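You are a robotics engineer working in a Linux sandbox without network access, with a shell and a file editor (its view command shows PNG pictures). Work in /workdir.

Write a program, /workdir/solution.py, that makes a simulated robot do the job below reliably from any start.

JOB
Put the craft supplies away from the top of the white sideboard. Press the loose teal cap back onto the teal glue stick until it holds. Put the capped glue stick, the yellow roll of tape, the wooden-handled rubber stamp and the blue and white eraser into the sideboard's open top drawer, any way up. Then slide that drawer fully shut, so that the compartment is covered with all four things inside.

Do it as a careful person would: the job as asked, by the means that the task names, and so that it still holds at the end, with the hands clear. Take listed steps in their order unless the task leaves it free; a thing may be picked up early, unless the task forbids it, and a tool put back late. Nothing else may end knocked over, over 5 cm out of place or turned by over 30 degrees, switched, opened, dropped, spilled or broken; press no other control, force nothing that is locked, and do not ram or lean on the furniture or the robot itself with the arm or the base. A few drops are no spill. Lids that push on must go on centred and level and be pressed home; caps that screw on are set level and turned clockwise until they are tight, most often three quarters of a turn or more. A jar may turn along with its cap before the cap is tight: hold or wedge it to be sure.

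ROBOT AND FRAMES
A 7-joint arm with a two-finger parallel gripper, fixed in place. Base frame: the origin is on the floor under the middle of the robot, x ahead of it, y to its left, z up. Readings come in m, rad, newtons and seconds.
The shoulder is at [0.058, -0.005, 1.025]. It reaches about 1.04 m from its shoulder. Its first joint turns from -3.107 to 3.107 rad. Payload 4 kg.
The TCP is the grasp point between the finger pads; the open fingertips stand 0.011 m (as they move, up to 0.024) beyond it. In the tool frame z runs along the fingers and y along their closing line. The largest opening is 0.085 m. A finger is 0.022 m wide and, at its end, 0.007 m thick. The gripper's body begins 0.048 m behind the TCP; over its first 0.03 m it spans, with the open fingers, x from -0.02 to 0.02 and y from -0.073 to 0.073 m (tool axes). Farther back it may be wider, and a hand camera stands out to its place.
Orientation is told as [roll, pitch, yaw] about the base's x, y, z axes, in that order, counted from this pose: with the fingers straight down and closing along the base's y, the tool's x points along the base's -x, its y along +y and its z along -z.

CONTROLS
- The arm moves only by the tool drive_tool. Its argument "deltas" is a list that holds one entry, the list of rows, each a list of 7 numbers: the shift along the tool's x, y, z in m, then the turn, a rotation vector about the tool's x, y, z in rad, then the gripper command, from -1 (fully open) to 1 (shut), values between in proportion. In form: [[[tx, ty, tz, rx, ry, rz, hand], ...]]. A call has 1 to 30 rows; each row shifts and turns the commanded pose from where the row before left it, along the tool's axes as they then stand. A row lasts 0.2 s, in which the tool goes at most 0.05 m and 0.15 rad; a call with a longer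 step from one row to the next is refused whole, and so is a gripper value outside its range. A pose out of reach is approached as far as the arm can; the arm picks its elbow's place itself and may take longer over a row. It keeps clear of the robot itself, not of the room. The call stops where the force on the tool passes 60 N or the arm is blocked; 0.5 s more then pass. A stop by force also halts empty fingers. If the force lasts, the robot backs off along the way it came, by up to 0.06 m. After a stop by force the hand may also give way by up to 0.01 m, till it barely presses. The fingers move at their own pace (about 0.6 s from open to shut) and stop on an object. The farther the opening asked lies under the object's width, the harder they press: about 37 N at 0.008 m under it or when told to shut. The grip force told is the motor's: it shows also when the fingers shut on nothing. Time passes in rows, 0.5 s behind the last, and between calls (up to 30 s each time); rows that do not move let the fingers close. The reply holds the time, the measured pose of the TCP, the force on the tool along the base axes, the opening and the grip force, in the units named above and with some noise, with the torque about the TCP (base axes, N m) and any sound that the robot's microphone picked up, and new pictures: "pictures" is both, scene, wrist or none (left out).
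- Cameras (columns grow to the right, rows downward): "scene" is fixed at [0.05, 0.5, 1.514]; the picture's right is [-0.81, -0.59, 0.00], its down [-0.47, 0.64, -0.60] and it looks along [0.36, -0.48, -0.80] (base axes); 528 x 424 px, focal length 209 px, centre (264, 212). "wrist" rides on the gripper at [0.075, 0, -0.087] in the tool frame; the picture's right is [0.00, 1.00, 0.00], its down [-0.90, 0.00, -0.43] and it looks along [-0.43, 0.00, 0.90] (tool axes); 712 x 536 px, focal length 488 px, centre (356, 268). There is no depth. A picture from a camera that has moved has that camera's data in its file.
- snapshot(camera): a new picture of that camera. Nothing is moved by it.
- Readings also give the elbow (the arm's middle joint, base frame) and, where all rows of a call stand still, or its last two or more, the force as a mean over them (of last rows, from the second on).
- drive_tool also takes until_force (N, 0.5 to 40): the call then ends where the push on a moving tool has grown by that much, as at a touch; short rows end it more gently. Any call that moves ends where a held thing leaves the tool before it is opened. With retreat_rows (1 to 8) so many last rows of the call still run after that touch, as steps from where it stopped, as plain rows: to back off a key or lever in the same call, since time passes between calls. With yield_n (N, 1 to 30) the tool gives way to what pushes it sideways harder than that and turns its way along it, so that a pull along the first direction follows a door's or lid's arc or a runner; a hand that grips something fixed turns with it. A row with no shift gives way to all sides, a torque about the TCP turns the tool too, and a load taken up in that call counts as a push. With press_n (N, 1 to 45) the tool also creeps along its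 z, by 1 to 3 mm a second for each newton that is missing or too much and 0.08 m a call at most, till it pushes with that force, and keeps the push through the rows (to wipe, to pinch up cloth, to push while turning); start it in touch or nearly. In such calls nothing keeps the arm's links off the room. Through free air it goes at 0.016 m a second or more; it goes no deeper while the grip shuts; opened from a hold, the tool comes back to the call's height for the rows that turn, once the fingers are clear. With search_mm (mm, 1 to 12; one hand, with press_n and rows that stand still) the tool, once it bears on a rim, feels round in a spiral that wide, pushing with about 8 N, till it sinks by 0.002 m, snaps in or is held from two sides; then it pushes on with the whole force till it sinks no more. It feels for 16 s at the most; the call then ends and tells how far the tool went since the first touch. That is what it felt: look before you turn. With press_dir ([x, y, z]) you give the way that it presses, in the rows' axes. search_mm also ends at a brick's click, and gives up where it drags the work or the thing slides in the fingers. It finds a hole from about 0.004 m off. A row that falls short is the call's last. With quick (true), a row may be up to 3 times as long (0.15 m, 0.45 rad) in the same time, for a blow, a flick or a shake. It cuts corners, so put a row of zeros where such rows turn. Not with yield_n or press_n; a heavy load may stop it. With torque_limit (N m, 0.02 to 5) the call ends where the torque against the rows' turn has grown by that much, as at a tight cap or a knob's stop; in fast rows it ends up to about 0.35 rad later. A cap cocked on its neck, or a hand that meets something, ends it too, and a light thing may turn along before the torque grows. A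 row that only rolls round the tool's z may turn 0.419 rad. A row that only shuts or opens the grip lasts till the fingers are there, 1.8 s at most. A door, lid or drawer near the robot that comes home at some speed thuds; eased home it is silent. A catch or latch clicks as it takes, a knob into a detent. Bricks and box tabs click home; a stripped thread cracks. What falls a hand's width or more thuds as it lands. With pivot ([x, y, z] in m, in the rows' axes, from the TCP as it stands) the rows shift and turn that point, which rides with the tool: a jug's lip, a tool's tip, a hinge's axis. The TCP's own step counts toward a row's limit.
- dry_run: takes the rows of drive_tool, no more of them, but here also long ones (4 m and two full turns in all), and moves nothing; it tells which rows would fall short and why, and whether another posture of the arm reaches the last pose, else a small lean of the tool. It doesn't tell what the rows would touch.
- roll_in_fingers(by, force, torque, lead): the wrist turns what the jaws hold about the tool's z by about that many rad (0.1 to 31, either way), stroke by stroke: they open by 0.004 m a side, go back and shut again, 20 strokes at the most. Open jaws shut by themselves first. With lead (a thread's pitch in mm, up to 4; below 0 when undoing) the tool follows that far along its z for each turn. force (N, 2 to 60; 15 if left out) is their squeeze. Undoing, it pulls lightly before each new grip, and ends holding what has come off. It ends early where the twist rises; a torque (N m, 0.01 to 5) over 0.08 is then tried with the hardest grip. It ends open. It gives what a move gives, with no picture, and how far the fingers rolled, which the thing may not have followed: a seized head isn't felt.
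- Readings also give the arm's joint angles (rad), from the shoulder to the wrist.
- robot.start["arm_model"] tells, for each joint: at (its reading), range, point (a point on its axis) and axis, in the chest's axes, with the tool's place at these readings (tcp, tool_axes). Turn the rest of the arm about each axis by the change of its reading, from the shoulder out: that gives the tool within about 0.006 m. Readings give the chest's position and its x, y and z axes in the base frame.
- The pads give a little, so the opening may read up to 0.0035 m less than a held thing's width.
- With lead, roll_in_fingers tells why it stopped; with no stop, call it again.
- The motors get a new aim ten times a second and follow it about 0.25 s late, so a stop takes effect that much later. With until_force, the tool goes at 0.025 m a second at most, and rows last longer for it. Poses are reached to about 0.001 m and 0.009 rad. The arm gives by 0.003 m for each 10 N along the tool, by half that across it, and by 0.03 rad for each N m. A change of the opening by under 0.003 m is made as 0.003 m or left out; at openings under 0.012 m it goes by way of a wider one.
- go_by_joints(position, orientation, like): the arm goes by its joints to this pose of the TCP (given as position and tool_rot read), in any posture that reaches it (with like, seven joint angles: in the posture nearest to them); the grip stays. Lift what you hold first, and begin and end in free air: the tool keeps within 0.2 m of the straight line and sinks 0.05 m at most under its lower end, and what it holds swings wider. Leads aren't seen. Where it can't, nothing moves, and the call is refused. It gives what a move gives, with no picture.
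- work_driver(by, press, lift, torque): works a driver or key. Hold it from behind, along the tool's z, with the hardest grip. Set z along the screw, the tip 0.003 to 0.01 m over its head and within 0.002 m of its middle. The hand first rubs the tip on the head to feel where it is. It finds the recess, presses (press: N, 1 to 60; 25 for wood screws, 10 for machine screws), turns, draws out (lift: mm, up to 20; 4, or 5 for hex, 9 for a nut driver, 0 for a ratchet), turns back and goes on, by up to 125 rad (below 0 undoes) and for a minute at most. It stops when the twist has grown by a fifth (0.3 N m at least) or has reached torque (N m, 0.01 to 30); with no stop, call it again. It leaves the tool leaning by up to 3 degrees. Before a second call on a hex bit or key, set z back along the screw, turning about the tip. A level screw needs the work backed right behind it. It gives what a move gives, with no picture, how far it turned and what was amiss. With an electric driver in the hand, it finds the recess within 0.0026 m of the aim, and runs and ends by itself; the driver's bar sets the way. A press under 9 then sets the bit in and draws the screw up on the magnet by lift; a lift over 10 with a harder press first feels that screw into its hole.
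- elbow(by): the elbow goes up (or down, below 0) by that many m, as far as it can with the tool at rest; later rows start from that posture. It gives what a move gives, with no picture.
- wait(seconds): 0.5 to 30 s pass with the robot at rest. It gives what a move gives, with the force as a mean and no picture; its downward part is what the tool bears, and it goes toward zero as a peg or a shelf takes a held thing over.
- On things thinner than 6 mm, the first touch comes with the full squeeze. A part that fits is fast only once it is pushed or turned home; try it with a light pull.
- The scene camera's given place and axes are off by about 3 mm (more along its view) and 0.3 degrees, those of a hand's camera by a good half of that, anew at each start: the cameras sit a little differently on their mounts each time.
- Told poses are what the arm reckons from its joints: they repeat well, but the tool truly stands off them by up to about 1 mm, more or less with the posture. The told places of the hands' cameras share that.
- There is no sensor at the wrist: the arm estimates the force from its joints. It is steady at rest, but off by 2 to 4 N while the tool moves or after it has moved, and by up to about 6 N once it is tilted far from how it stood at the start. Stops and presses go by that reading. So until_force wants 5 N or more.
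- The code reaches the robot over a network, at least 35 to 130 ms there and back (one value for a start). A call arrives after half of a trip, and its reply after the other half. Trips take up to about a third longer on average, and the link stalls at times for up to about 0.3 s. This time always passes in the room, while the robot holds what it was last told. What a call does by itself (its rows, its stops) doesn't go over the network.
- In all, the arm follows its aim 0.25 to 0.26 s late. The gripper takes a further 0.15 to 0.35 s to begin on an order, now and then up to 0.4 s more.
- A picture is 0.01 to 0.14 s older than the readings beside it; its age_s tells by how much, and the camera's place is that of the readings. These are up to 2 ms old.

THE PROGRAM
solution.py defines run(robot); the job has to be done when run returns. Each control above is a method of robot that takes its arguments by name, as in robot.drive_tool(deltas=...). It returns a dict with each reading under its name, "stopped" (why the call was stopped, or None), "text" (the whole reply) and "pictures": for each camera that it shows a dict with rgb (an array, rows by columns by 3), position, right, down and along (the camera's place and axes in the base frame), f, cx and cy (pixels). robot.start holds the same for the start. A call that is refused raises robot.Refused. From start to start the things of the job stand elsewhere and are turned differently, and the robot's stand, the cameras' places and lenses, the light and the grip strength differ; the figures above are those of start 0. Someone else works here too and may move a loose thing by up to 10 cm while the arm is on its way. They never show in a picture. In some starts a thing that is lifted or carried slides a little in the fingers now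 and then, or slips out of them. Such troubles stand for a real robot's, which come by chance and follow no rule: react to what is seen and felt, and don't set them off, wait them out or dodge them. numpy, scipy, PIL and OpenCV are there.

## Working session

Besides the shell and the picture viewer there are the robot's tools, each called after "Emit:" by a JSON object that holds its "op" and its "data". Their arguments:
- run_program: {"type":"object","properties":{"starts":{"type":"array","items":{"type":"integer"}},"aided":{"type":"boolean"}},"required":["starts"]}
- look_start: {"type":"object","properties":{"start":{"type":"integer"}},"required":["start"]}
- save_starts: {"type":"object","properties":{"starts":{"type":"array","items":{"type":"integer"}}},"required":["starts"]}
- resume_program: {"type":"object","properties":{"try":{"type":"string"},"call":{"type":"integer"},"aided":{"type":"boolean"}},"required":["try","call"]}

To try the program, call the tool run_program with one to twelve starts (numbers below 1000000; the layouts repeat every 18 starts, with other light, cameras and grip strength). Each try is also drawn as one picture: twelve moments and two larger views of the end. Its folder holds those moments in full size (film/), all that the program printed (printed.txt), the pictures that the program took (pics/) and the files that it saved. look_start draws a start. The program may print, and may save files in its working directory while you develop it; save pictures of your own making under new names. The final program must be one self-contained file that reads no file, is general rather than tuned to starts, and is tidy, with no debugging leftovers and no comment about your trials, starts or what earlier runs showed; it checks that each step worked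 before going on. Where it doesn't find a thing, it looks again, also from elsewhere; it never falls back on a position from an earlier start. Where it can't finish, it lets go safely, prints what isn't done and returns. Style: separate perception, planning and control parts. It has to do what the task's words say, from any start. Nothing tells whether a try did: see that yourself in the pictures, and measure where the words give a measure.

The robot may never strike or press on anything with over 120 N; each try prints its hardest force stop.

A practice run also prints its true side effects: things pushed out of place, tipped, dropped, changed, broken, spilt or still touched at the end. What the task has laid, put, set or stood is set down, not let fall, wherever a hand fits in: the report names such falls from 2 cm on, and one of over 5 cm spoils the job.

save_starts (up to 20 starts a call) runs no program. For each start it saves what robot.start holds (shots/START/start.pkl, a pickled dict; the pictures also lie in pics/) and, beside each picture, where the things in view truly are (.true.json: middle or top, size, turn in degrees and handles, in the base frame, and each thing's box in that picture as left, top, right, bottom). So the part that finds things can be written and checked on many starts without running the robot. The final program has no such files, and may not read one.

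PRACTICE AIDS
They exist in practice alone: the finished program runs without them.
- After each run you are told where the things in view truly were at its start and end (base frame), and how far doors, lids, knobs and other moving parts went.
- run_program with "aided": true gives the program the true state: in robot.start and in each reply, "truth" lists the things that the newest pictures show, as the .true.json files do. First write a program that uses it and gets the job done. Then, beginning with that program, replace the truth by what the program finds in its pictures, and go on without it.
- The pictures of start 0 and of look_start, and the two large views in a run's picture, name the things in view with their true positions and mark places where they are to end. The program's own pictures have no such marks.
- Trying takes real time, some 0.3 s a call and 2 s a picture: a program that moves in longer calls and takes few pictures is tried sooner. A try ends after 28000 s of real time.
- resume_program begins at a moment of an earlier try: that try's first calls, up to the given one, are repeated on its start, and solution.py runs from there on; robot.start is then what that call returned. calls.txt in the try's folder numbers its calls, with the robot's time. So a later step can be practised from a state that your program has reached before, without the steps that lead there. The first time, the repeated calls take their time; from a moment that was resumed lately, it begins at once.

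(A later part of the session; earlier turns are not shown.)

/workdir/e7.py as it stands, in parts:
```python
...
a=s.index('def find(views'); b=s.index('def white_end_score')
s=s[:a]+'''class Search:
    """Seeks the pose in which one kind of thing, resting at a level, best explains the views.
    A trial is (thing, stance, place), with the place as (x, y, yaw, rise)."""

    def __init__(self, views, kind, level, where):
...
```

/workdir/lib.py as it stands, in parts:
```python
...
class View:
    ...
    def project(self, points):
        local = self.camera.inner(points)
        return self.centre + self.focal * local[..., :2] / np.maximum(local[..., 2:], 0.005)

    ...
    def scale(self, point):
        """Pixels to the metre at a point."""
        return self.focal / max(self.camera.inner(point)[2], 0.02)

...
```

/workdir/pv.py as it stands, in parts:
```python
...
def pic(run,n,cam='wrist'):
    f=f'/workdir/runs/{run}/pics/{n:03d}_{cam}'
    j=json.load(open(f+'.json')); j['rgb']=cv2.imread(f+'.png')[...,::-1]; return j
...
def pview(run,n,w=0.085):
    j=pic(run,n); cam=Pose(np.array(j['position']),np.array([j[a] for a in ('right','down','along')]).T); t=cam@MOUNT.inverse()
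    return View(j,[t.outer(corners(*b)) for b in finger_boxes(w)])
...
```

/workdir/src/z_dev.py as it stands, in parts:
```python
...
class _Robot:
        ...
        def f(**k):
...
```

```bash
cd /workdir && cat src/e_find.py src/g_plan.py
```

```text
LIKE_ENOUGH = {"teal": 0.48, "yellow": 0.58, "blue": 0.45, "wood": 0.65}
WHITE_ENDS = {ERASER: 1, OPEN_STICK: 3}     # the part that tells a thing's two ends apart
ANY_RISE = (0.0, 0.01, 0.017, 0.025)        # for a thing that may have landed on something low


def match(view, kind, pose):
    """Overlap of a thing's drawn colour with the colour seen around it: (overlap, share in view).
    A part of a larger patch of that colour does not count."""
    spot = pose.outer(kind.spot)
    scale = view.scale(spot)
    shrink = max(1, int(scale / 1200))
    half = int((kind.span / 2 * 1.25 + 0.008) * scale / shrink)
    origin = np.round(view.project(spot)).astype(int) - half * shrink
    first = np.maximum(-(origin // shrink), 0)
    last = np.minimum((view.size - 1 - origin) // shrink + 1, 2 * half)
    if (last <= first).any():
        return 0.0, 0.0
    drawn = np.zeros((2 * half, 2 * half), np.uint8)
    bodies = [(pose.outer(points), coloured) for points, coloured in kind.parts]
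    bodies.sort(key=lambda body: -np.linalg.norm(body[0].mean(0) - view.camera.p))
    for points, coloured in bodies:
        fill_hull(drawn, (view.project(points) - origin) / shrink, int(coloured))
    rim = 2 * max(2, round(0.006 * scale / shrink)) + 1
    around = cv2.dilate(drawn, np.ones((rim, rim), np.uint8))
    inside = np.s_[first[1]:last[1], first[0]:last[0]]
    low, high = origin + first * shrink, origin + (last - 1) * shrink + 1
    window = np.s_[low[1]:high[1]:shrink, low[0]:high[0]:shrink]
    colour, visible = view.colour(kind.colour)[window], drawn[inside] & view.clear[window]
    both, area = float((colour * visible).sum()), int(visible.sum())
    spill = float((colour * around[inside]).sum()) - both
    apart = ramp(spill / (int((around[inside] & view.clear[window]).sum()) - area + 1), 0.7, 0.25)
    return apart * both / (area + spill + 1), area / (int(drawn.sum()) + 1)


def likeness(views, kind, pose):
    """From 0 to 1: how well the views that could show the thing do show it."""
    overlaps, weights = np.array([match(view, kind, pose) for view in views]).T
    if kind is OPEN_STICK:
        sight = np.array([view.camera.p - pose.outer(kind.spot) for view in views])
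        slant = np.linalg.norm(np.cross(sight, pose.R[:, 2]), axis=1) / np.linalg.norm(sight, axis=1)
        weights = weights * ramp(slant, 0.15, 0.35)     # the label pales at a grazing angle
    return float(overlaps @ weights / max(weights.sum(), 0.8))


def colour_spots(views, kind, level):
    """Places at a level over which a view has a patch of the thing's colour and about its size."""
    spots = []
    for view in views:
        scale = view.scale(view.at_level(view.centre, level)[0]) / 3
        small = cv2.resize(view.colour(kind.colour), None, fx=1 / 3, fy=1 / 3, interpolation=cv2.INTER_AREA)
        if kind is TAPE:
            hole = 2 * int(0.022 * scale) + 1
            small = cv2.morphologyEx(small, cv2.MORPH_CLOSE, cv2.getStructuringElement(cv2.MORPH_ELLIPSE, (hole, hole)))
        width = max(0.25 * kind.span * scale, 1.0)
        patch = cv2.GaussianBlur(small, (0, 0), width) - 0.8 * cv2.GaussianBlur(small, (0, 0), 2 * width)
        reach = 2 * int(width) + 1
        rows, columns = np.nonzero((patch >= cv2.dilate(patch, np.ones((reach, reach)))) & (patch > 0.04))
        spots += [(view, np.array([column, row]) * 3 + 1.0) for row, column in zip(rows, columns)]
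    return spots


class Search:
    """Seeks the pose in which one kind of thing, resting at a level, best explains the views.
    A trial is (thing, stance, place), with the place as (x, y, yaw, rise)."""

    def __init__(self, views, kind, level, where):
        self.views, self.kind, self.level, self.where = views, kind, level, where
        self.spots = colour_spots(views, kind, level)

    def trial(self, stance, place):
        x, y, yaw, rise = place
        pose = self.kind.resting(stance, x, y, yaw, self.level + rise)
        prior = bool(self.where(pose.outer(self.kind.spot))) * (0.92 if stance else 1.0) * (0.97 if rise else 1.0)
        return Thing(self.kind, pose, prior * likeness(self.views, self.kind, pose), rise), stance, np.array(place)

    @staticmethod
    def best(trials, count):
        return sorted(trials, key=lambda trial: -trial[0].likeness)[:count]

    def first_trials(self, stance, rise, offsets):
        kind, points, trials = self.kind, [], []
        height = kind.resting(stance, 0, 0, 0, self.level + rise).outer(kind.spot)[2]
        yaws = np.arange(0, kind.stances[stance][1] or 0.1, np.pi / 6)
        for (view, pixel), offset in itertools.product(self.spots, offsets):
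            point = view.at_level(pixel, height)[0] + offset
            if self.where(point) and all(np.linalg.norm(point - other) > 0.008 for other in points):
                points.append(point)
                trials += self.best([self.trial(stance, (*point[:2], yaw, rise)) for yaw in yaws], 2)
        return trials

    def improved(self, trial, step):
        kind, stance = self.kind, trial[1]
        moves = np.diag([step, step, 1.5 * step / max(kind.span / 2, 0.02), 0])[:3 if kind.stances[stance][1] else 2]
        for _ in range(4):
            before = trial
            for move in moves:
                others = (self.trial(stance, trial[2] + way) for way in (move, -move))
                trial = next((other for other in others if other[0].likeness > trial[0].likeness), trial)
            if trial is before:
                break
        return trial

    def narrowed(self, trials, *rounds):
        """Round by round, given as (count, step), keeps the best trials and improves them."""
        for count, step in rounds:
            trials = [self.improved(trial, step) for trial in self.best(trials, count)]
        return trials

    def run(self, rises, offsets):
        """Good trials, from starts at these offsets from the patches of the thing's colour."""
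        trials = []
        for stance, rise in itertools.product(range(len(self.kind.stances)), rises):
            if stance or not rise or self.kind.high[2] < 0.05:      # a tall thing does not land upright on another
                trials += self.narrowed(self.first_trials(stance, rise, offsets), (5, 0.006), (2, 0.0025))
        return self.narrowed(trials, (4, 0.0012), (2, 0.0005))


def find(views, kind, level, where, others=(), rises=(0.0,)):
    """The best match of a kind of thing that rests at a level, or by one of the rises over it; or None.
    `where` tells which points count; what the other things hide or explain is left out."""
    alike = [other for other in others if other.kind.colour == kind.colour and other.middle[2] > level]
    views = [view.without(alike) for view in views]
    search, enough = Search(views, kind, level, where), LIKE_ENOUGH[kind.colour]
    trials = search.run(rises, np.zeros((1, 3)))
    if all(stance or thing.likeness < enough + 0.1 for thing, stance, _ in search.best(trials, 1)):
        around = np.vstack([ring(0.17 * kind.span, 0.0, 6), ring(0.3 * kind.span, 0.0, 12)])
        trials += search.run(rises, around)     # the patch may not be about its middle
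    if all(thing.likeness < enough for thing, _, _ in trials):
        return None
    thing, stance, place = search.best(trials, 1)[0]
    if kind is CAP:
        return cap_stance(views, thing)
    if kind in WHITE_ENDS and kind.stances[stance][1]:
        both_ways = [thing, search.trial(stance, place + [0, 0, np.pi, 0])[0]]
        return max(both_ways, key=lambda way: white_end_score(views, way))
    return thing


def white_end_score(views, thing):
    """How plainly the outline of a thing's white end shows."""
    points = thing.pose.outer(thing.kind.parts[WHITE_ENDS[thing.kind]][0])
    total = 0.0
    for view in views:
        hull = cv2.convexHull(view.project(points).astype(np.float32), returnPoints=False)[:, 0]
        sides = [(a, b) for a, b in zip(points[hull], points[np.roll(hull, 1)]) if np.linalg.norm(a - b) > 0.004]
        if sides:
            edge = joined(*(line(a, b, int(np.linalg.norm(a - b) / 0.002)) for a, b in sides))
            total += mean_sharpness([view], edge, Pose(np.zeros(3), np.eye(3)), 1.5)
    return total


def find_all(views, kinds, level, where, astray=()):
    """Those of the kinds that rest at a level; the ones gone astray may rest higher. Cap and stick
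    are both teal, so each is sought apart from the other, in the order that explains more."""
    def in_order(order):
        things = []
        for kind in order:
            things += filter(None, [find(views, kind, level, where, things, ANY_RISE if kind in astray else (0.0,))])
        return things

    teal = [kind for kind in kinds if kind.colour == "teal"]
    pair = max(map(in_order, itertools.permutations(teal)), key=lambda things: sum(t.likeness for t in things))
    return pair + in_order([kind for kind in kinds if kind not in teal])


class Clutter:
    """Whatever else stands on a plain surface: the cells that no view sees the surface through.
    Pictures from above tell little of heights, so all counts as low, but as tall behind `back`."""
    CELL, LOW_CELLS = 0.01, 4

    def __init__(self, views, board, low, high, things, back=np.inf):
        self.frame, self.low, self.high = board.frame, np.array(low), np.array(high)
        shape = np.round((self.high - self.low) / self.CELL).astype(int)
        grid = np.indices((*shape[:2], self.LOW_CELLS)).reshape(3, -1).T
        cells = self.frame.outer(self.low + (grid + 0.5) * self.CELL)
        free, seen = np.zeros((2, len(cells)), bool)
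        for view in views:
            pixels = view.project(cells)
            behind = self.frame.inner(view.at_level(pixels, low[2]))
            useful = view.shows(cells) & ((behind > self.low) & (behind < self.high))[:, :2].all(1)
            if low[2] < board.TOP:
                useful &= ~board.over_top(view.at_level(pixels, board.TOP), -0.01)
            free |= useful & (sample(view.without(things, 0.008).busy(), pixels) < 0.5)
            seen |= useful
        for thing in things:
            free |= thing.distance(cells) < 0.012
        filled = np.zeros(shape, bool)
        filled[..., :self.LOW_CELLS] = np.logical_and.accumulate((seen & ~free).reshape(*shape[:2], -1), axis=2)
        tall = self.low[0] + np.arange(shape[0]) * self.CELL > back
        filled[tall] = filled[tall][..., :1]
        self.gap = (distance_transform_edt(~filled) - 0.7) * self.CELL if filled.any() else np.ones(shape)

    @classmethod
    def on_top(cls, views, board, things):
        return cls(views, board, (0.012, -0.74, board.TOP), (0.442, 0.74, board.TOP + 0.22), things, back=0.28)

    @classmethod
    def in_drawer(cls, views, board):
        return cls(views, board, (board.panel + 0.03, -0.2, board.FLOOR), (0, 0.2, board.FLOOR + 0.07), [])

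    def distance(self, points):
        local = self.frame.inner(points)
        within = np.clip(local, self.low + self.CELL / 2, self.high - self.CELL / 2)
        gap = map_coordinates(self.gap, ((within - self.low) / self.CELL - 0.5).T, order=1, mode="nearest")
        return gap + np.linalg.norm(local - within, axis=1)


# ======================================================================================
# Planning
# ======================================================================================

WIDE_OPEN = 0.085
HAND_LENGTH = 0.3095
WRIST_REACH, EASY_REACH = (0.27, 0.722), (0.33, 0.69)      # from the shoulder to the wrist
PITCHES = np.arange(-0.55, 0.96, 0.1)
SKEWS = (-0.5, -0.35, -0.2, 0.2, 0.35, 0.5)
TIP_CLEARANCE = 0.003
HEMMED_IN = 8.5     # the crowding from which a grasp leaves too thin a gap


def skin(low, high, spacing):
    """Points on the faces of a box."""
    counts = np.ceil(np.subtract(high, low) / spacing).astype(int) + 1
    grid = np.indices(counts).reshape(3, -1).T
    grid = grid[((grid == 0) | (grid == counts - 1)).any(1)]
    return np.add(low, grid / (counts - 1) * np.subtract(high, low))


PALM = skin((-0.02, -0.02, -0.05), (0.02, 0.02, -0.048), 0.005)
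PAD = np.array([(x, 0, -z) for x in np.linspace(-0.011, 0.011, 23) for z in np.linspace(0, 0.037, 38)])


def outer_points(kind):
    """Points all over the outside of a kind of thing."""
    if kind.round:
        heights = np.linspace(0, kind.high[2], 2 + int(kind.high[2] / 0.014))
        return np.vstack([ring(kind.high[0], z, 14) for z in heights])
    return np.vstack([skin(part.min(0), part.max(0), 0.011) for part, _ in kind.parts])


def hand_points(opening, held=None):
    """Points on the hand, and on a thing that it holds, in the tool frame."""
    bodies = [skin(*box, 0.014) for box in finger_boxes(opening)] + [skin(*box, 0.03) for box in HAND_BOXES]
    return np.vstack(bodies + ([held.pose.outer(outer_points(held.kind))] if held else []))


class Reach:
    """What the arm can do, judged from its shoulder."""

    def __init__(self, shoulder):
        self.shoulder = shoulder

    def bearing(self, point):
        return float(np.arctan2(point[1] - self.shoulder[1], point[0] - self.shoulder[0]))

    def swing(self, pose):
        """How far the camera is turned from the arm's outer side."""
        return float(wrap(attitude_angles(pose.R)[0] - self.bearing(pose.p)))

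    def wrist(self, pose):
        return pose.p - HAND_LENGTH * pose.R[:, 2] - self.shoulder

    def near_mast(self, pose):
        """From 0 to 1: how near the arm comes to the mast behind the shoulder's left, or to its overhanging head."""
        x, y, z = self.wrist(pose)
        return max(ramp(np.arctan2(y, x), 1.55, 1.95), ramp(np.arctan2(y, x), 1.15, 1.5) * ramp(z, 0.22, 0.32))

    def strain(self, *poses):
        """0 for easy poses, rising toward the arm's limits, infinite beyond them."""
        worst = 0.0
        for pose in poses:
            wrist = self.wrist(pose)
            stretch = np.linalg.norm(wrist)
            swing = abs(wrap(np.arctan2(pose.R[1, 0], pose.R[0, 0]) - self.bearing(pose.p)))
            if not WRIST_REACH[0] < stretch < WRIST_REACH[1] or swing > 2.3 or np.hypot(*wrist[:2]) < 0.18:
                return np.inf
            folded, stretched = ramp(stretch, np.array(EASY_REACH), np.array(WRIST_REACH))
            worst = max(worst, 0.25 * swing ** 2 + folded + 1.5 * stretched + 2 * self.near_mast(pose))
        return worst

    def drawn_in(self, pose):
        """The pose, moved toward the shoulder on its level until it is within easy reach."""
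        x, y, z = self.wrist(pose)
        share = np.sqrt(max(EASY_REACH[1] ** 2 - z ** 2, 0.01)) / np.hypot(x, y)
        return pose.shifted(min(share - 1, 0.0) * np.array([x, y, 0.0]))

    def between(self, start, goal, step, swing=None):
        """Poses along a straight line; the hand turns the way that keeps its wrist off its limit."""
        first, last = attitude_angles(start.R), attitude_angles(goal.R)
        bearing = self.bearing(start.p)
        first[0] = bearing + (self.swing(start) if swing is None else swing)
< truncated lines 294-383 >
... costs for what is to follow.
    Where the fingers cannot come square to the thing, they come askew and turn it as they close."""
    choices = []
    for grip in thing.kind.grips:
        point, lines = thing.pose.outer(grip.point), grip.lines @ thing.pose.R.T
        below = 0.008 if thing.rise else np.inf if thing.upright else max(grip.width / 2, 0.012)
        level = max(thing.foot, point[2] - below)       # keep off what may hold it up
        slopes = np.abs(lines[:, 2])
        for closing in lines[slopes <= min(slopes.min() + 0.05, 0.35)]:
            for side, skew, pitch in itertools.product((-1, 1), skews, PITCHES):
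                yaw = np.arctan2(closing[1], closing[0]) + side * np.pi / 2 + skew
                pose = grasp_pose(point, level, yaw, pitch, grip)
                hover = pose.shifted(0.065 * UP - 0.045 * pose.R[:, 2])
                cost = grip.cost + 5 * abs(skew) + 3 * (pitch - 0.3) ** 2 + reach.strain(pose, hover) + purpose(pose)
                choices += [(cost + tight, Grasp(pose, grip.width, min(grip.width + spare, WIDE_OPEN), hover))
                            for spare, tight in ((0.026, 0.0), (0.014, 0.6))]

    def crowding(grasp):
        points = hand_points(grasp.opening)
        outward = surroundings.way_out(grasp.pose, points)
        if outward.any():
            grasp.hover = grasp.pose.shifted(outward + 0.025 * UP)
        way = surroundings.way_up(grasp.hover, 0.0) + [grasp.hover]
        if surroundings.crowding(way, points, thing) > 9:
            return np.inf
        knock = max(0.0, 1 - thing.distance(grasp.pose.outer(PALM)).min() / 0.008)
        way += reach.between(grasp.hover, grasp.pose, 0.02)
        grasp.crowding = 10 * knock + surroundings.crowding(way, points, thing)
        return grasp.crowding if grasp.crowding < 14 else np.inf
    grasps = cheapest(choices, crowding)
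    return grasps if grasps or any(skews) else plan_grasps(thing, reach, surroundings, purpose, SKEWS)


def neighbour_in_way(thing, reach, surroundings, purpose):
    """The neighbour on the top that is best set aside before a hemmed-in thing is taken, or None.
    What holds the thing up stays."""
    def crowding(wanted, among, purpose=lambda pose: 0.0):
        grasps = plan_grasps(wanted, reach, among, purpose)
        return grasps[0].crowding if grasps else 20.0

    board, now = surroundings.board, crowding(thing, surroundings, purpose)
    near = [other for other in surroundings.things if other is not thing and board.level(other) == board.TOP
            and (0.04 if thing.rise else 0.0) < np.hypot(*(other.middle - thing.middle)[:2]) < 0.14]
    if now < HEMMED_IN or not near or crowding(thing, surroundings.without(*near), purpose) > now - 2:
        return None
    return min(near, key=lambda other: crowding(thing, surroundings.without(other), purpose)
               + 1.5 * crowding(other, surroundings) + 10 * np.linalg.norm(other.middle - thing.middle))


def plan_set_downs(held, width, tool, spots, reach, surroundings, tilts, purpose):
    """Good tool poses at which a held thing just rests on one of the (point, cost) spots,
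    with the hand's pitch changed by one of the tilts, the first for choice."""
    _, pitch, _ = attitude_angles(tool.R)
    body, choices = held.pose.outer(held.kind.points), []
    pads = np.vstack([corners(*box) for box in finger_boxes(width)])
    for yaw, tilt in itertools.product(np.arange(24) * np.pi / 12, tilts):
        if PITCHES[0] - 0.05 <= pitch + tilt <= PITCHES[-1] + 0.05:
            axes = attitude(yaw, pitch + tilt)
            under = axes @ held.middle
            under[2] = min((body @ axes[2]).min(), (pads @ axes[2]).min())
            for point, cost in spots:
                pose = Pose(point - under, axes)
                choices.append((cost + 5 * abs(tilt - tilts[0]) + reach.strain(pose) + purpose(pose), pose))
    points = hand_points(min(width + 0.02, WIDE_OPEN), held)

    def crowding(pose):
        way = surroundings.way_up(pose, 0.06)
        return surroundings.crowding(way, points) + reach.strain(way[-1]) - min(reach.strain(way[-1]), 1.0)
    return cheapest(choices, crowding, 20)


def drawer_spots(surroundings, near):
    """Places on the drawer's floor as (point, cost): its middle is best, then what is near a point,
    and not too close to what is in there already."""
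    board, spots = surroundings.board, []
    side = np.clip(board.frame.inner(near)[1], -0.05, 0.05)
    inside = [thing for thing in surroundings.things if board.level(thing) == board.FLOOR]
    for x, y in itertools.product(np.arange(board.panel + 0.09, -0.03, 0.025), np.arange(-0.15, 0.151, 0.025)):
        spot = board.frame.outer([x, y, board.FLOOR])
        company = sum(ramp(np.hypot(*(spot - thing.middle)[:2]), 0.085, 0.04) for thing in inside)
        spots.append((spot, 30 * (x - board.panel / 2 - 0.03) ** 2 + 3 * (y - side) ** 2 + company))
    return spots


def top_spots(surroundings, near, shunned=()):
    """Places on the top as (point, cost): near a point, and not too close to the edge or to the shunned things.
    What looks free behind clutter may be the plain upper face of something flat."""
    board, spots = surroundings.board, []
    for x, y in itertools.product(np.arange(0.04, 0.25, 0.03), np.arange(-0.36, 0.25, 0.03)):
        from_edge = board.frame.outer(np.linspace((0.02, y, board.TOP), (x, y, board.TOP), 24))
        spot = from_edge[-1]
        behind = any(clutter.distance(from_edge).min() < 0.018 for clutter in surroundings.clutter)
        company = sum(ramp(np.hypot(*(spot - thing.middle)[:2]), 0.14, 0.06) for thing in shunned)
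        spots.append((spot, 3 * np.hypot(*(spot - near)[:2]) + 2 * ramp(x, 0.09, 0.03) + 8 * behind + 3 * company))
    return spots


def plan_route(start, goal, points, reach, surroundings, carrying):
    """Stops from start to goal: up, across and down, and nearer to the shoulder where the straight way
    is out of reach. A held thing goes low, and over the top or the drawer all the way."""
    board, routes = surroundings.board, []
    a, b = board.frame.inner([start.p, goal.p])
    level = board.FLOOR if max(a[2], b[2]) < board.TOP - 0.02 else board.TOP
    for height in np.arange(level + (0.012 if carrying else 0.06), board.TOP + 0.3, 0.02):
        first, last = (pose.shifted(UP * max(0.0, height - pose.outer(points)[:, 2].min())) for pose in (start, goal))
        stops = [start, first, last, goal]
        if carrying and (a[0] > 0.03) != (b[0] > 0.03):
            crossing = a[1] + (b[1] - a[1]) * (a[0] - 0.03) / (a[0] - b[0])
            if abs(crossing) > 0.15:
                via = board.frame.outer([0.03, np.clip(crossing, -0.15, 0.15), max(first.p[2], last.p[2])])
                stops.insert(2, Pose(via, reach.between(first, last, 1.0)[0].R))
        inward = [reach.drawn_in(pose) for pose in reach.through(stops[1:-1], 0.1)[:-1]]
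        routes += [(6 * (height - board.TOP), stops), (6 * (height - board.TOP) + 3, stops[:2] + inward + stops[-2:])]

    def crowding(stops):
        way = reach.through(stops[1:-1], 0.02)
        return surroundings.crowding(way, points) + min(reach.strain(*way), 20.0)
    return cheapest(routes, crowding, 1)[0]


def plan_sidesteps(start, points, reach, surroundings):
    """Poses on a level with the start that the hand gets to through free air, the easiest first."""
    goals = [(10 * distance, start.shifted(by)) for distance in (0.06, 0.12) for by in ring(distance, 0.0, 8)]

    def crowding(goal):
        cost = surroundings.crowding(reach.between(start, goal, 0.02), points)
        return cost if cost < 3 else np.inf
    return cheapest([(cost + reach.strain(goal) + abs(reach.bearing(goal.p)), goal) for cost, goal in goals],
                    crowding, 10)


def viewpoint(target, heading, distance, pitch, mount, reach):
    """A tool pose from which the wrist camera, mounted so, looks at a point."""
    choices, yaw = [], heading + 0.5 * wrap(reach.bearing(target) - heading)
    changes = itertools.product(np.arange(-2, 5) * 0.2, np.arange(-2, 4) * 0.1, (0, -0.04))
    for more_yaw, more_pitch, more_distance in changes:
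        axes = attitude(yaw + more_yaw, pitch + more_pitch)
        pose = Pose(target - axes @ (mount.R[:, 2] * (distance + more_distance) + mount.p), axes)
        strain = 30 * max(0, np.linalg.norm(reach.wrist(pose)) - EASY_REACH[1]) + reach.near_mast(pose)
        choices.append((0.3 * abs(more_yaw) + 2 * abs(more_pitch) - 4 * more_distance + strain, pose))
    return min(choices, key=lambda pair: pair[0])[1]


def plan_side_views(target, mount, reach, surroundings):
    """Tool poses from which the wrist camera looks down at a point from the left, the right, beyond and before it."""
    bearing, points = reach.bearing(target), hand_points(WIDE_OPEN)
    axes = attitude(bearing, 0.5)
    sides = ((-0.02, 0.115), (-0.02, -0.115), (0.09, 0), (-0.11, 0))
    eyes = [target + turn(2, bearing) @ [x, y, 0.26] for x, y in sides]
    poses = [Pose(eye - axes @ mount.p, axes) for eye in eyes]
    return [pose for pose in poses if reach.strain(pose) + surroundings.crowding([pose], points) < 6]


def lookout(pose, aside, reach):
    """A pose like the given one, swung aside about the shoulder and drawn in to where the air is free."""
    offset = pose.p - reach.shoulder
    radius = np.clip(np.hypot(*offset[:2]), 0.33, 0.45 if aside else 0.55)
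    bearing = np.clip(reach.bearing(pose.p) + aside, -1.7, 1.3)
    return Pose(reach.shoulder + turn(2, bearing) @ [radius, 0, offset[2]], turn(2, aside) @ pose.R)


def righting_tilts(thing, tool):
    """Changes of a holding hand's pitch, the best first, after which a round thing settles a quarter turn
    nearer to upright. Empty if it is upright or the hand cannot turn it so far."""
    axis, pitch = thing.pose.R[:, 2], attitude_angles(tool.R)[1]
    if thing.upright or abs(axis @ tool.R[:, 1]) > 0.15:
        return []
    way = np.sign(0.2 - pitch if axis[2] < -0.7 else axis @ np.cross(UP, tool.R[:, 1]))
    topple = np.arctan2(thing.kind.high[0], thing.kind.middle[2])
    tilts = way * (np.pi / 2 - topple * np.array([0.0, 0.14, 0.28, 0.42, 0.56]))
    return [tilt for tilt in tilts if PITCHES[0] - 0.03 < pitch + tilt < PITCHES[-1] + 0.03]


def righting_cost(thing, tool):
    """What a grasp costs for standing a round thing up. One that cannot do it should be fit to turn it round."""
    return 0.0 if righting_tilts(thing, tool) else 7 + 10 * max(0.0, thing.pose.R[:, 2] @ tool.R[:, 2])


def lying_cost(thing, reach):
    """How hard it is to stand up a round thing that rests so. It is easiest with its top toward the arm."""
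    x, y, z = thing.pose.R[:, 2]
    if z < -0.7:
        return 18 + 10 * np.hypot(*(thing.middle - reach.shoulder)[:2])
    hand = Pose(thing.middle, attitude(np.arctan2(-y, -x), PITCHES[-1]))
    return 0.0 if z > 0.7 else 4 + 3 * abs(reach.swing(hand)) + min(reach.strain(hand), 3.0)


def level_tool(cap, yaw):
    """Tool axes that hold a cap level, given its pose in the tool frame."""
    x, y, z = cap.R[:, 2]
    return attitude(yaw, np.arcsin(x), np.arctan2(-y, -z))


def capping_cost(grasp, stick, reach):
    """What a grasp of the standing cap costs for putting it on the stick."""
    pitch = attitude_angles(grasp.R)[1]
    there = Pose(stick.pose.p + (GLUE_TOP + 0.04) * UP, attitude(reach.bearing(stick.pose.p), pitch))
    return reach.strain(there) + 6 * (pitch - 0.35) ** 2


def plan_stick_views(stick, held, width, start, reach, surroundings):
    """Pairs of tool poses, the nearer first, that show the stick's neck from both sides. The cap is
    held level and, where there is room, just over the top, so that it could not fall far."""
    choices = []
    for swing, aside, height in itertools.product(np.arange(-5, 6) * 0.4, (0, -0.01, 0.01), (0.012, 0.03, 0.06, 0.098)):
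        tool = level_tool(held.pose, reach.bearing(stick.pose.p) + swing)
        feet = (stick.pose.p + height * UP + 0.047 * np.cross(tool[:, 1], UP)
                + np.outer(aside + np.array([-1, 1]) * (0.018 + 0.27 * height), tool[:, 1]))
        pair = [Pose(foot - tool @ held.pose.p, tool) for foot in feet]
        pair.sort(key=lambda pose: np.linalg.norm(pose.p - start.p))
        over = Pose(stick.pose.p + NECK_TOP * UP - tool @ held.pose.p, tool)
        overhang = ramp(surroundings.board.frame.inner(feet)[:, 0].min(), 0.014, -0.004)
        choices.append((25 * height + 20 * abs(aside) + 2.5 * overhang + 0.2 * np.linalg.norm(tool - start.R)
                        + reach.strain(*pair, over), pair))
    points = hand_points(width, held)
    return cheapest(choices, lambda pair: surroundings.crowding(pair + [pair[1].shifted(0.04 * UP)], points))


def plan_hooking(tool, foot, rim, allowance):
    """Legs, as (poses, gain), that seat a cap whose mouth's middle is at `foot` in the tool frame.
    The fit is tighter than the arm is exact. So the cap comes down leaning, passes the neck's rim with
    its low lip, draws the neck against that lip, and is then levelled on the way down.
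    The allowance shifts all of it outward, in mm."""
    outward = np.cross(UP, tool[:, 1])

    def pose(lean, out, up):
        axes = Rotation.from_rotvec(0.25 * lean * tool[:, 1]).as_matrix() @ tool
        return Pose(rim + ((out + allowance) * outward + up * UP) / 1000 - axes @ foot, axes)

    # Steps are (share of the lean, mm outward, mm over the rim).
    legs = [([(0.4, -0.8, 18), (0.8, -0.8, 16), (1, -0.8, 14), (1, -0.8, 12)], 1.0),
            ([(1, -0.8, 10), (1, -0.8, 8.5)], 0.5),
            ([(1, -0.8, 6), (1, -1, 4.4), (1, -1.9, 4)], 0.5),
            ([(1, -2.3, 3), (1, -2.1, 1), (1, -1.4, -0.8)], 0.3),
            ([(1, 0.2, -1), (1, 2, -1.2)], 0.0),
            ([(1, 2, -2), (0.7, 2, -2.6), (0.4, 2, -3.3), (0, 1.8, -4.2)], 0.0),
            ([(0, 0.8, -5), (0, 0, -5.8)], 0.0)]
    return [([pose(*step) for step in steps], gain) for steps, gain in legs]


def plan_pushes(board, reach):
    """Ways to push the drawer shut with the fingertips, as lists of tool poses from just before
    its front panel to home. The hand leans more as it nears the top's edge."""
    def pose(x, y, yaw, pitch):
        axes = attitude(board.heading + yaw, pitch)
        pads = np.vstack([corners(*box) for box in finger_boxes(0.0)[::3]]) @ axes.T
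        front = (pads @ board.frame.R[:, 0]).max()
        return Pose(board.frame.outer([x - front, y, 0.735]) - axes[:, 2] * [0, 0, fingertip(0.0)], axes)

    choices = []
    for y, yaw, pitch in itertools.product((0, -0.05, 0.05, -0.1, 0.1, -0.16, 0.16), (0, -0.3, 0.3), (0.3, 0.2, 0.4)):
        way = [pose(board.panel - 0.02, y, yaw, pitch)]
        way += [pose(x, y, yaw, np.interp(x, (-0.24, -0.07), (pitch, 0.7)))
                for x in np.arange(board.FACE, board.panel, -0.03)[::-1]]
        choices.append((4 * abs(y) + abs(yaw) + abs(pitch - 0.3) + min(reach.strain(*way), 50.0), way))
    return cheapest(choices, lambda way: 0.0, 12)
```

```bash
cd /workdir && python - <<'E'
import cv2,glob,numpy as np,json
fs=sorted(glob.glob('runs/060_start34/pics/*_wrist.png'))
print([f[-13:-10] for f in fs])
E
cat pv.py; cat runs/060_start34/printed.txt | head -30
```

```text
['000', '003', '004', '006', '007', '012', '017', '037', '039', '041', '043', '044', '046', '048', '049', '051', '053', '060', '065', '073', '075', '077', '078', '080', '081', '083', '084', '085', '087', '093', '097', '105', '107', '109', '110', '111', '112', '114', '115', '116', '118', '124', '128', '136', '137', '139', '140', '142', '143', '144', '145', '147', '148', '154', '159', '166', '167', '170', '171', '172', '173', '174', '175', '177', '178', '184', '188', '196', '197', '199', '200', '201', '202', '204', '205', '206', '207', '213', '217', '224', '226', '228', '229', '230', '231', '232', '233', '234', '236', '241', '245']
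from dev import *
import json
MOUNT=None
def pic(run,n,cam='wrist'):
    f=f'/workdir/runs/{run}/pics/{n:03d}_{cam}'
    j=json.load(open(f+'.json')); j['rgb']=cv2.imread(f+'.png')[...,::-1]; return j
def nums(run): return [int(f[-13:-10]) for f in sorted(glob.glob(f'/workdir/runs/{run}/pics/*_wrist.png'))]
_R=np.array([[0,1,0],[-0.9,0,-0.43],[-0.43,0,0.9]]).T; _R/=np.linalg.norm(_R,axis=0)
MOUNT=Pose(np.array([0.075,0,-0.087]),_R)
def pview(run,n,w=0.085):
    j=pic(run,n); cam=Pose(np.array(j['position']),np.array([j[a] for a in ('right','down','along')]).T); t=cam@MOUNT.inverse()
    return View(j,[t.outer(corners(*b)) for b in finger_boxes(w)])
def pboard(run):
    N=nums(run); vs=[pview(run,n) for n in N[1:5]]
    return max((fit_sideboard(vs,g) for g in guess_sideboard([View(pic(run,0,'scene'))]+vs)[:3]),key=lambda f:f[1])[0]
def cover_top(v,board):
    v.cover(board.frame.outer(corners((0, -0.4, board.TOP), (0.3, 0.4, board.TOP)))); return v
DROP cap onto tape [0.14 0.13 0.83]
DROP cap  [0.14 0.14 0.89]
Trying again: the cap slipped out of the fingers.
Trying again: the fingers did not close on the cap as they should.
Trying again: the fingers did not close on the cap as they should.
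Trying again: the fingers did not close on the cap as they should.
Trying again: the fingers did not close on the cap as they should.
Trying again: the fingers did not close on the cap as they should.
Trying again: the fingers did not close on the cap as they should.
Giving up: the fingers did not close on the cap as they should.
Not done: the cap is not on the glue stick; the glue stick is not in the drawer; the tape is not in the drawer; the stamp is not in the drawer; the eraser is not in the drawer; the drawer is not shut.
```

```bash
cd /workdir && python - <<'E'
from pv import *
run='060_start34'
ims=[]
for n in (12,17,51,53,60,65,85,87):
    v=pview(run,n); j=pic(run,n)
    c=v.project(np.array([0.778,0.196,0.815])).astype(int)
    im=cv2.copyMakeBorder(np.ascontiguousarray(j['rgb'][...,::-1]),300,300,300,300,0)
    h=int(0.06*v.scale(np.array([0.778,0.196,0.815])))
    h=min(h,290)
    c=np.clip(c,0,[711,535])
    cr=im[c[1]+300-h:c[1]+300+h,c[0]+300-h:c[0]+300+h]
    cr=cv2.resize(cr,(350,350),interpolation=cv2.INTER_CUBIC); cv2.putText(cr,str(n),(4,18),0,.6,(0,0,255),1); ims.append(cr)
cv2.imwrite('v/a.png',np.vstack([np.hstack(ims[:4]),np.hstack(ims[4:])]))
E
```

```text
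(no output)
```

View /workdir/v/a.png

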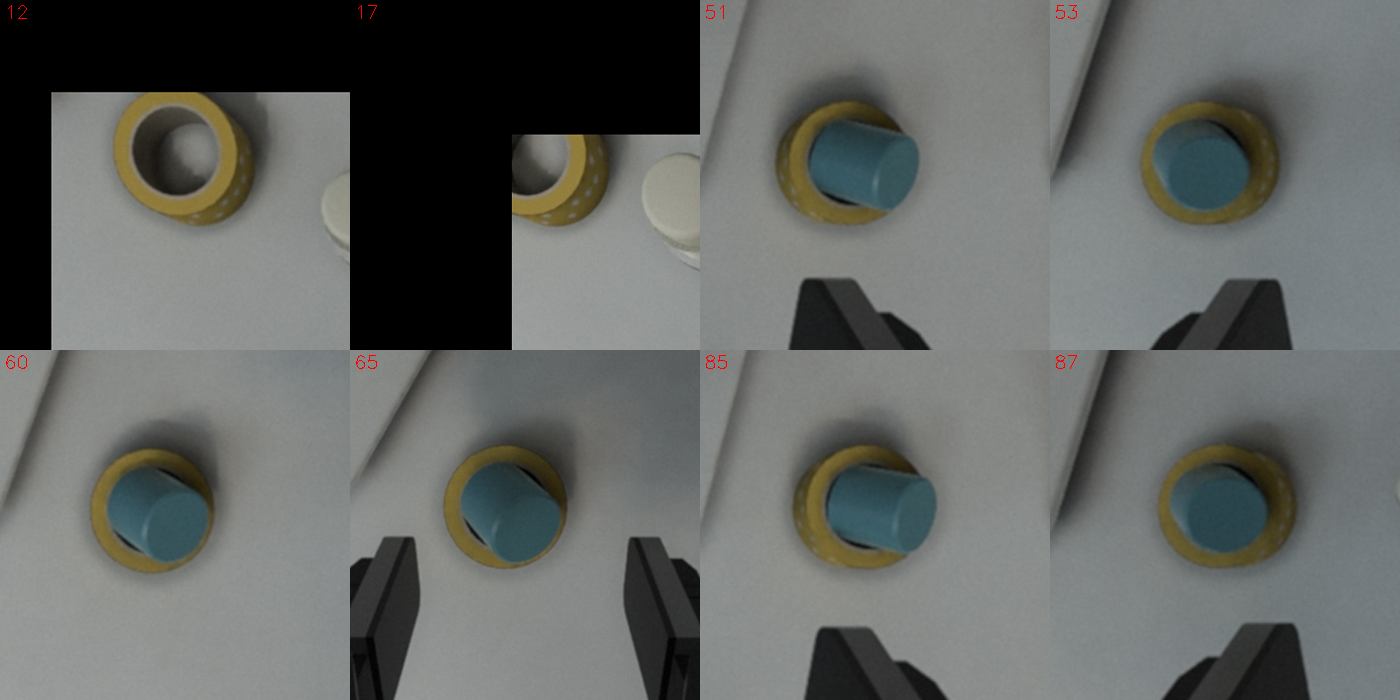

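```bash
cd /workdir && sed -n 84,185p src/g_plan.py; grep -n "def cap_stance" -A32 src/f_rims.py
```

```text
        first, last = attitude_angles(start.R), attitude_angles(goal.R)
        bearing = self.bearing(start.p)
        first[0] = bearing + (self.swing(start) if swing is None else swing)
        last[0] = bearing + wrap(self.bearing(goal.p) - bearing) + self.swing(goal)
        turning = np.abs(last - first).sum() / min(3.5 * step + 0.02, 0.135)
        count = max(1, int(np.ceil(max(np.linalg.norm(goal.p - start.p) / step, turning))))
        return [Pose(start.p + (goal.p - start.p) * share, attitude(*(first + (last - first) * share)))
                for share in np.arange(1, count + 1) / count]

    def through(self, stops, step):
        return [pose for a, b in zip(stops, stops[1:]) for pose in self.between(a, b, step)]


class Surroundings:
    """Everything that the hand has to keep clear of."""

    def __init__(self, board, clutter, things):
        self.board, self.clutter, self.things = board, clutter, things
        front, foot, (rail, rail_top) = board.panel, board.PANEL_FOOT, board.RAIL
        self.body = [((0, -board.HALF_LENGTH, board.PANEL_TOP - 0.002), (board.DEPTH, board.HALF_LENGTH, board.TOP)),
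                     ((0, -board.HALF_LENGTH, 0), (board.DEPTH, -board.HALF_FLOOR, board.TOP)),
                     ((0, board.HALF_FLOOR, 0), (board.DEPTH, board.HALF_LENGTH, board.TOP))]
        self.drawer = [((front, -board.HALF_PANEL, foot), (front + 0.03, board.HALF_PANEL, board.PANEL_TOP)),
                       ((front, board.HALF_FLOOR, foot), (0, rail + 0.01, rail_top + 0.01)),
                       ((front, -rail - 0.01, foot), (0, -board.HALF_FLOOR, rail_top + 0.01))]
        # Lamps, jars and the like stand along the back of the top and at its ends, and may overhang.
        self.unseen = [((0.36, -1, 0), (1, 1, 1.1)), ((0, -1, 1.0), (1, -0.54, 1.3)), ((0, 0.4, 0), (1, 1, 1.1))]

    def without(self, *things):
        return Surroundings(self.board, self.clutter, [thing for thing in self.things if thing not in things])

    def way_out(self, pose, points):
        """The shift that takes points of the tool frame out from under the top; zero if they are free to rise."""
        deepest = self.board.frame.inner(pose.outer(points))[:, 0].max()
        under = pose.p[2] < self.board.TOP - 0.05 and deepest > -0.012
        return -float(under) * max(deepest + 0.025, 0.045) * self.board.frame.R[:, 0]

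    def way_up(self, pose, least):
        """Poses straight above one, to over the top's level and by a least rise."""
        rise = max(self.board.TOP + 0.03 - pose.p[2], least)
        return [pose.shifted(UP * height) for height in np.arange(0.002, rise + 0.02, 0.02)]

    def crowding(self, poses, points, spare=None):
        """0 where points of the tool frame keep a good gap along these poses; about 10 at a touch."""
        def closeness(distances, gap):
            return max(0.0, 1 - float(distances.min()) / gap) ** 2

        world = np.vstack([pose.outer(points) for pose in poses])
        local = self.board.frame.inner(world)
        lift = [0, 0, 0.025 if local[:, 2].min() > self.board.TOP - 0.004 else 0.0]
        cost = 10 * max(closeness(box_distance(local + lift, *box), 0.025) for box in self.body)
        cost += sum(10 * closeness(box_distance(local, *box), 0.025) for box in self.drawer)
        cost += sum(2 * closeness(box_distance(local, *box), 0.04) for box in self.unseen)
        high = world[:, 2] > self.board.TOP + 0.055
        cost += sum(4 * closeness(clutter.distance(world) + 0.008 * high, 0.02) for clutter in self.clutter)
        for thing in self.things:
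            near = world[np.abs(world - thing.middle).max(1) < 0.08]
            if thing is not spare and len(near):
                cost += 10 * closeness(thing.distance(near), 0.016)
        return cost


def cheapest(choices, more_cost, count=6):
    """The best few of (cost, choice) pairs, once a dearer, never negative cost is added."""
    best = []
    for cost, choice in sorted(choices, key=lambda pair: pair[0]):
        if cost == np.inf or len(best) == count and cost >= best[-1][0]:
            break
        best = sorted(best + [(cost + more_cost(choice), choice)], key=lambda pair: pair[0])[:count]
    return [choice for cost, choice in best if cost < np.inf]


@dataclass
class Grasp:
    pose: Pose
    width: float
    opening: float
    hover: Pose             # from where the hand comes
    crowding: float = 0.0


def grasp_pose(point, level, yaw, pitch, grip):
    """The tool pose whose pads hold a point well without touching the surface below."""
    axes, tip = attitude(yaw, pitch), fingertip(grip.width)
    lowest = level + TIP_CLEARANCE + tip * np.cos(pitch) + 0.011 * abs(np.sin(pitch))
    height = max(point[2] + (tip - grip.depth) * np.cos(pitch), lowest)
    pad = (PAD + [0, 0, tip]) @ axes.T
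    level_with = np.exp(-((pad[:, 2] + height - point[2]) / 0.002) ** 2) + 1e-12
    return Pose(np.array([*(point[:2] - level_with @ pad[:, :2] / level_with.sum()), height]), axes)


def plan_grasps(thing, reach, surroundings, purpose=lambda pose: 0.0, skews=(0.0,)):
    """Good ways to take a thing. `purpose` tells what a grasp costs for what is to follow.
    Where the fingers cannot come square to the thing, they come askew and turn it as they close."""
    choices = []
    for grip in thing.kind.grips:
        point, lines = thing.pose.outer(grip.point), grip.lines @ thing.pose.R.T
        below = 0.008 if thing.rise else np.inf if thing.upright else max(grip.width / 2, 0.012)
        level = max(thing.foot, point[2] - below)       # keep off what may hold it up
        slopes = np.abs(lines[:, 2])
        for closing in lines[slopes <= min(slopes.min() + 0.05, 0.35)]:
            for side, skew, pitch in itertools.product((-1, 1), skews, PITCHES):
84:def cap_stance(views, cap):
85-    """The cap near where it was found, as close views from several sides show it: standing, upside down
86-    or lying, and on something else also aslant."""
87-    def fit(view, axes):
88-        lying = abs(axes[2, 2]) < 0.9
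89-        middle = np.array([*cap.middle[:2], cap.foot + (CAP_RADIUS if lying else CAP_HEIGHT / 2)])
90-
91-        def pose(by):
92-            turned = turn(2, 0.25 * np.tanh(by[2])) @ axes if lying else axes
93-            return Pose(middle + [*by[:2], 0] - turned @ CAP.middle, turned)
94-        steps = np.array([0.0012, 0.0012, 0.5][:2 + lying])
95-        score, by = climb(lambda by: cap_score(view, pose(by)), 0 * steps, steps)
96-        return score + 0.02 * axes[2, 2], pose(by)
97-
98-    tilts = np.pi * np.array([0.25, 0.5, 0.75] if cap.rise else [0.5])
99-    stances = [STANDING, turn(0, np.pi)]
100-    stances += [turn(2, yaw) @ turn(0, tilt) for yaw in np.arange(16) * np.pi / 8 for tilt in tilts]
101-    best = max(([fit(view, axes) for view in views] for axes in stances),
102-               key=lambda fits: sum(score for score, _ in fits))
103-    return Thing(CAP, max(best, key=lambda one: one[0])[1], cap.likeness, cap.rise)
104-
105-
106-def fit_held_cap(views, mount, guess):
107-    """The cap's pose in the tool frame, from views of a camera mounted so.
108-    Between the pads it can slide, and swing about their closing line."""
109-    tools = [view.camera @ mount.inverse() for view in views]
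110-    top = guess.outer([0, 0, CAP_HEIGHT])
111-    sight = (top - mount.p) / np.linalg.norm(top - mount.p)
112-
113-    def placed(across, aside, along, swing=0.0):
114-        axes = turn(1, swing) @ guess.R
115-        return Pose(top + across * np.cross(Y_LINE[0], sight) + aside * Y_LINE[0] + along * sight
116-                    - axes[:, 2] * CAP_HEIGHT, axes)
```

```bash
cd /workdir && cat src/h_arm.py; sed -n 1,60p runs/060_start34/calls.txt | cut -c1-150
```

```text
# ======================================================================================
# Control
# ======================================================================================

class Stopped(Trouble):
    """A move did not, or would not, run to its end."""


class FellShort(Stopped):
    """The arm could not get to a pose, though it met nothing."""


class Arm:
    """Drives the tool through poses, and keeps track of the pose that it was last told."""
    FAST, CAREFUL, SLOW = 0.04, 0.022, 0.008    # step of one row
    AFTER_BUMP = 0.012                          # the longest step once the arm has run into something
    GIVE = 0.0013                               # how far the aim runs ahead of a blocked tool for each newton
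    AT_REST = np.diag([-1.0, 1.0, -1.0])        # the tool axes from which readings count
    SHORT = "the arm fell short of a pose"

    def __init__(self, robot):
        self.robot, self.reading = robot, robot.start
        self.aim, self.asked, self.longest_step = self.pose, WIDE_OPEN, self.FAST
        self.reach = Reach(np.add(robot.start["chest position"], robot.start["arm_model"]["point"][1]))
        self.mount = self.pose.inverse() @ self.view().camera

    @property
    def pose(self):
        turned = Rotation.from_euler("xyz", self.reading["tool_rot"]).as_matrix()
        return Pose(np.array(self.reading["position"], float), turned @ self.AT_REST)

    @property
    def width(self):
        return float(self.reading["grip_width"])

    @property
    def heard(self):
        return str(self.reading.get("heard") or "")

    @property
    def lost_hold(self):
        return "left the tool" in (self.reading["stopped"] or "")

    @property
    def twisted(self):
        """Whether a joint that rolls has wound toward its end."""
        return bool((np.abs(self.reading["joint angles"][2::2]) > [1.7, 1.6, 2.3]).any())

    def near(self, pose, distance, angle):
        miss = self.pose.inverse() @ pose
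        return np.linalg.norm(miss.p) < distance and Rotation.from_matrix(miss.R).magnitude() < angle

    def view(self, held=None, covered=True):
        """The newest wrist picture, with the fingers and what they hold marked as in the way."""
        covers = [corners(*box) for box in finger_boxes(self.width)] if covered else []
        covers += [held.pose.outer(held.kind.points)] if held else []
        return View(self.reading["pictures"]["wrist"], [self.pose.outer(body) for body in covers])

    def scene_view(self):
        """The newest scene picture, with the arm marked as in the way."""
        joints = [self.reach.shoulder - 0.3 * UP, self.reach.shoulder, np.array(self.reading["elbow"]),
                  self.pose.outer([0, 0, -HAND_LENGTH]), self.pose.p]
        girth = corners([-0.055] * 3, [0.055] * 3)
        links = [np.vstack([a + girth, b + girth]) for a, b in zip(joints, joints[1:])]
        return View(self.reading["pictures"]["scene"], links)

    def rows(self, poses):
        hand = float(np.clip(1 - 2 * self.asked / WIDE_OPEN, -1, 1))
        steps = [before.inverse() @ after for before, after in zip([self.aim] + poses, poses)]
        return [[*step.p.tolist(), *Rotation.from_matrix(step.R).as_rotvec().tolist(), hand] for step in steps]

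    def drive(self, poses, rest=0, pictures="none", **limits):
        """Goes through the poses and rests for some rows. Tells why it did not get there, if so."""
        poses = poses + [poses[-1] if poses else self.aim] * rest
        while poses:
            batch, poses = poses[:30], poses[30:]
            try:
                self.reading = self.robot.drive_tool(deltas=[self.rows(batch)],
                                                     pictures="none" if poses else pictures, **limits)
            except self.robot.Refused as refusal:
                raise Stopped(f"a move was refused ({refusal})") from refusal
            if self.reading["stopped"] or not self.near(batch[-1], 0.02, 0.12):
                self.aim = self.pose
                return self.reading["stopped"] or self.SHORT
            self.aim = batch[-1]
        return None

    def go(self, *stops, step=FAST, pictures="none"):
        """Goes through free air by straight lines, and makes sure that it has arrived."""
        for _ in range(3):
            why = self.drive(self.reach.through([self.aim, *stops], min(step, self.longest_step)), 2, pictures)
            if why == self.SHORT:
                raise FellShort(why)
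            if why:
                self.longest_step = self.AFTER_BUMP if "force" in why else self.longest_step
                raise Stopped(why)
            if self.near(stops[-1], 0.003, 0.02):
                return
            self.aim, stops = self.pose, stops[-1:]
        if not self.near(stops[-1], 0.008, 0.06):
            raise FellShort(self.SHORT)

    def swing_to(self, goal):
        """Goes to a pose high in free air, ending with the elbow up and the wrist in mid range."""
        angles = Rotation.from_matrix(goal.R @ self.AT_REST).as_euler("xyz")
        try:
            self.reading = self.robot.go_by_joints(position=goal.p.tolist(), orientation=angles.tolist(),
                                                   like=[self.reach.bearing(goal.p), 0.2, 0.0, 1.6, 0.0, 0.9, 0.0])
        except self.robot.Refused:
            return False
        self.aim = self.pose
        return self.near(goal, 0.02, 0.12)

    def raise_elbow(self):
        """Brings the elbow back on top if it has swung aside."""
        wrist = self.reach.wrist(self.pose)
        aside = np.cross(UP, wrist) @ (self.reading["elbow"] - self.reach.shoulder) / np.hypot(*wrist[:2])
        if abs(aside) > 0.09:
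            with contextlib.suppress(self.robot.Refused):
                self.reading = self.robot.elbow(by=0.25)

    def look(self, held=None):
        why = self.drive([], 1, "wrist")
        if why:
            raise Stopped(why)
        return self.view(held=held)

    def can_do(self, stops):
        """Whether the arm could go through these poses."""
        way = self.reach.through([self.aim, *stops], 0.05)
        way = way[::-max(1, int(np.ceil(len(way) / 28)))][::-1]
        try:
            return not self.robot.dry_run(deltas=[self.rows(way)]).get("would fall short")
        except self.robot.Refused:
            return False

    def set_fingers(self, opening):
        self.asked = opening
        self.drive([], 5)

    def shift(self, by):
        """Moves slowly by a shift, close to other things."""
        return self.drive(self.reach.between(self.aim, self.aim.shifted(by), self.SLOW))

    def feel(self, by, force):
        """Moves slowly by a shift until something resists. Tells whether something did."""
        return bool(self.drive(self.reach.between(self.aim, self.aim.shifted(by), 0.005), until_force=force))

    def thread(self, legs, point):
        """Leads a point of the tool frame along (poses, gain) legs. After each leg that share of the miss
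        is taken off the following ones. Tells whether nothing held the point up."""
        bias = np.zeros(3)
        for poses, gain in legs:
            if self.drive([pose.shifted(-bias) for pose in poses], 2):
                return False
            miss = self.pose.outer(point) - poses[-1].outer(point)
            if gain < 1 and miss[2] > 0.0018:
                return False
            bias += gain * miss
        return True
1 8.2 s go_by_joints
2 9.0 s drive_tool
3 13.8 s drive_tool
4 16.5 s drive_tool
5 19.1 s drive_tool
6 28.4 s dry_run
7 28.7 s dry_run
8 32.1 s drive_tool
9 34.1 s dry_run
10 36.3 s drive_tool
11 39.1 s drive_tool
12 39.9 s drive_tool
13 42.7 s drive_tool
14 44.7 s drive_tool
15 44.8 s dry_run
16 49.4 s drive_tool
17 51.2 s drive_tool
18 53.0 s drive_tool
19 54.0 s drive_tool
20 54.1 s dry_run
21 55.9 s drive_tool
22 57.5 s drive_tool
23 59.3 s drive_tool
24 61.4 s drive_tool
25 63.2 s drive_tool
26 64.6 s drive_tool
27 64.7 s dry_run
28 67.9 s drive_tool
29 70.5 s drive_tool
30 70.7 s dry_run
31 73.5 s drive_tool
32 76.1 s drive_tool
33 78.7 s drive_tool
34 88.0 s drive_tool
35 90.7 s drive_tool
36 93.7 s drive_tool
37 113.2 s drive_tool
38 115.9 s drive_tool
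39 118.4 s dry_run
40 121.7 s drive_tool
41 127.9 s go_by_joints
42 128.7 s dry_run
43 132.1 s drive_tool
44 133.6 s dry_run
45 135.8 s drive_tool
46 138.5 s drive_tool
47 139.3 s drive_tool
48 142.1 s drive_tool
49 144.1 s drive_tool
50 146.1 s drive_tool
51 147.9 s drive_tool
52 149.5 s drive_tool
53 149.6 s dry_run
54 152.1 s drive_tool
55 154.8 s drive_tool
56 154.9 s dry_run
57 157.7 s drive_tool
58 160.3 s drive_tool
59 163.0 s drive_tool
60 172.3 s drive_tool
```

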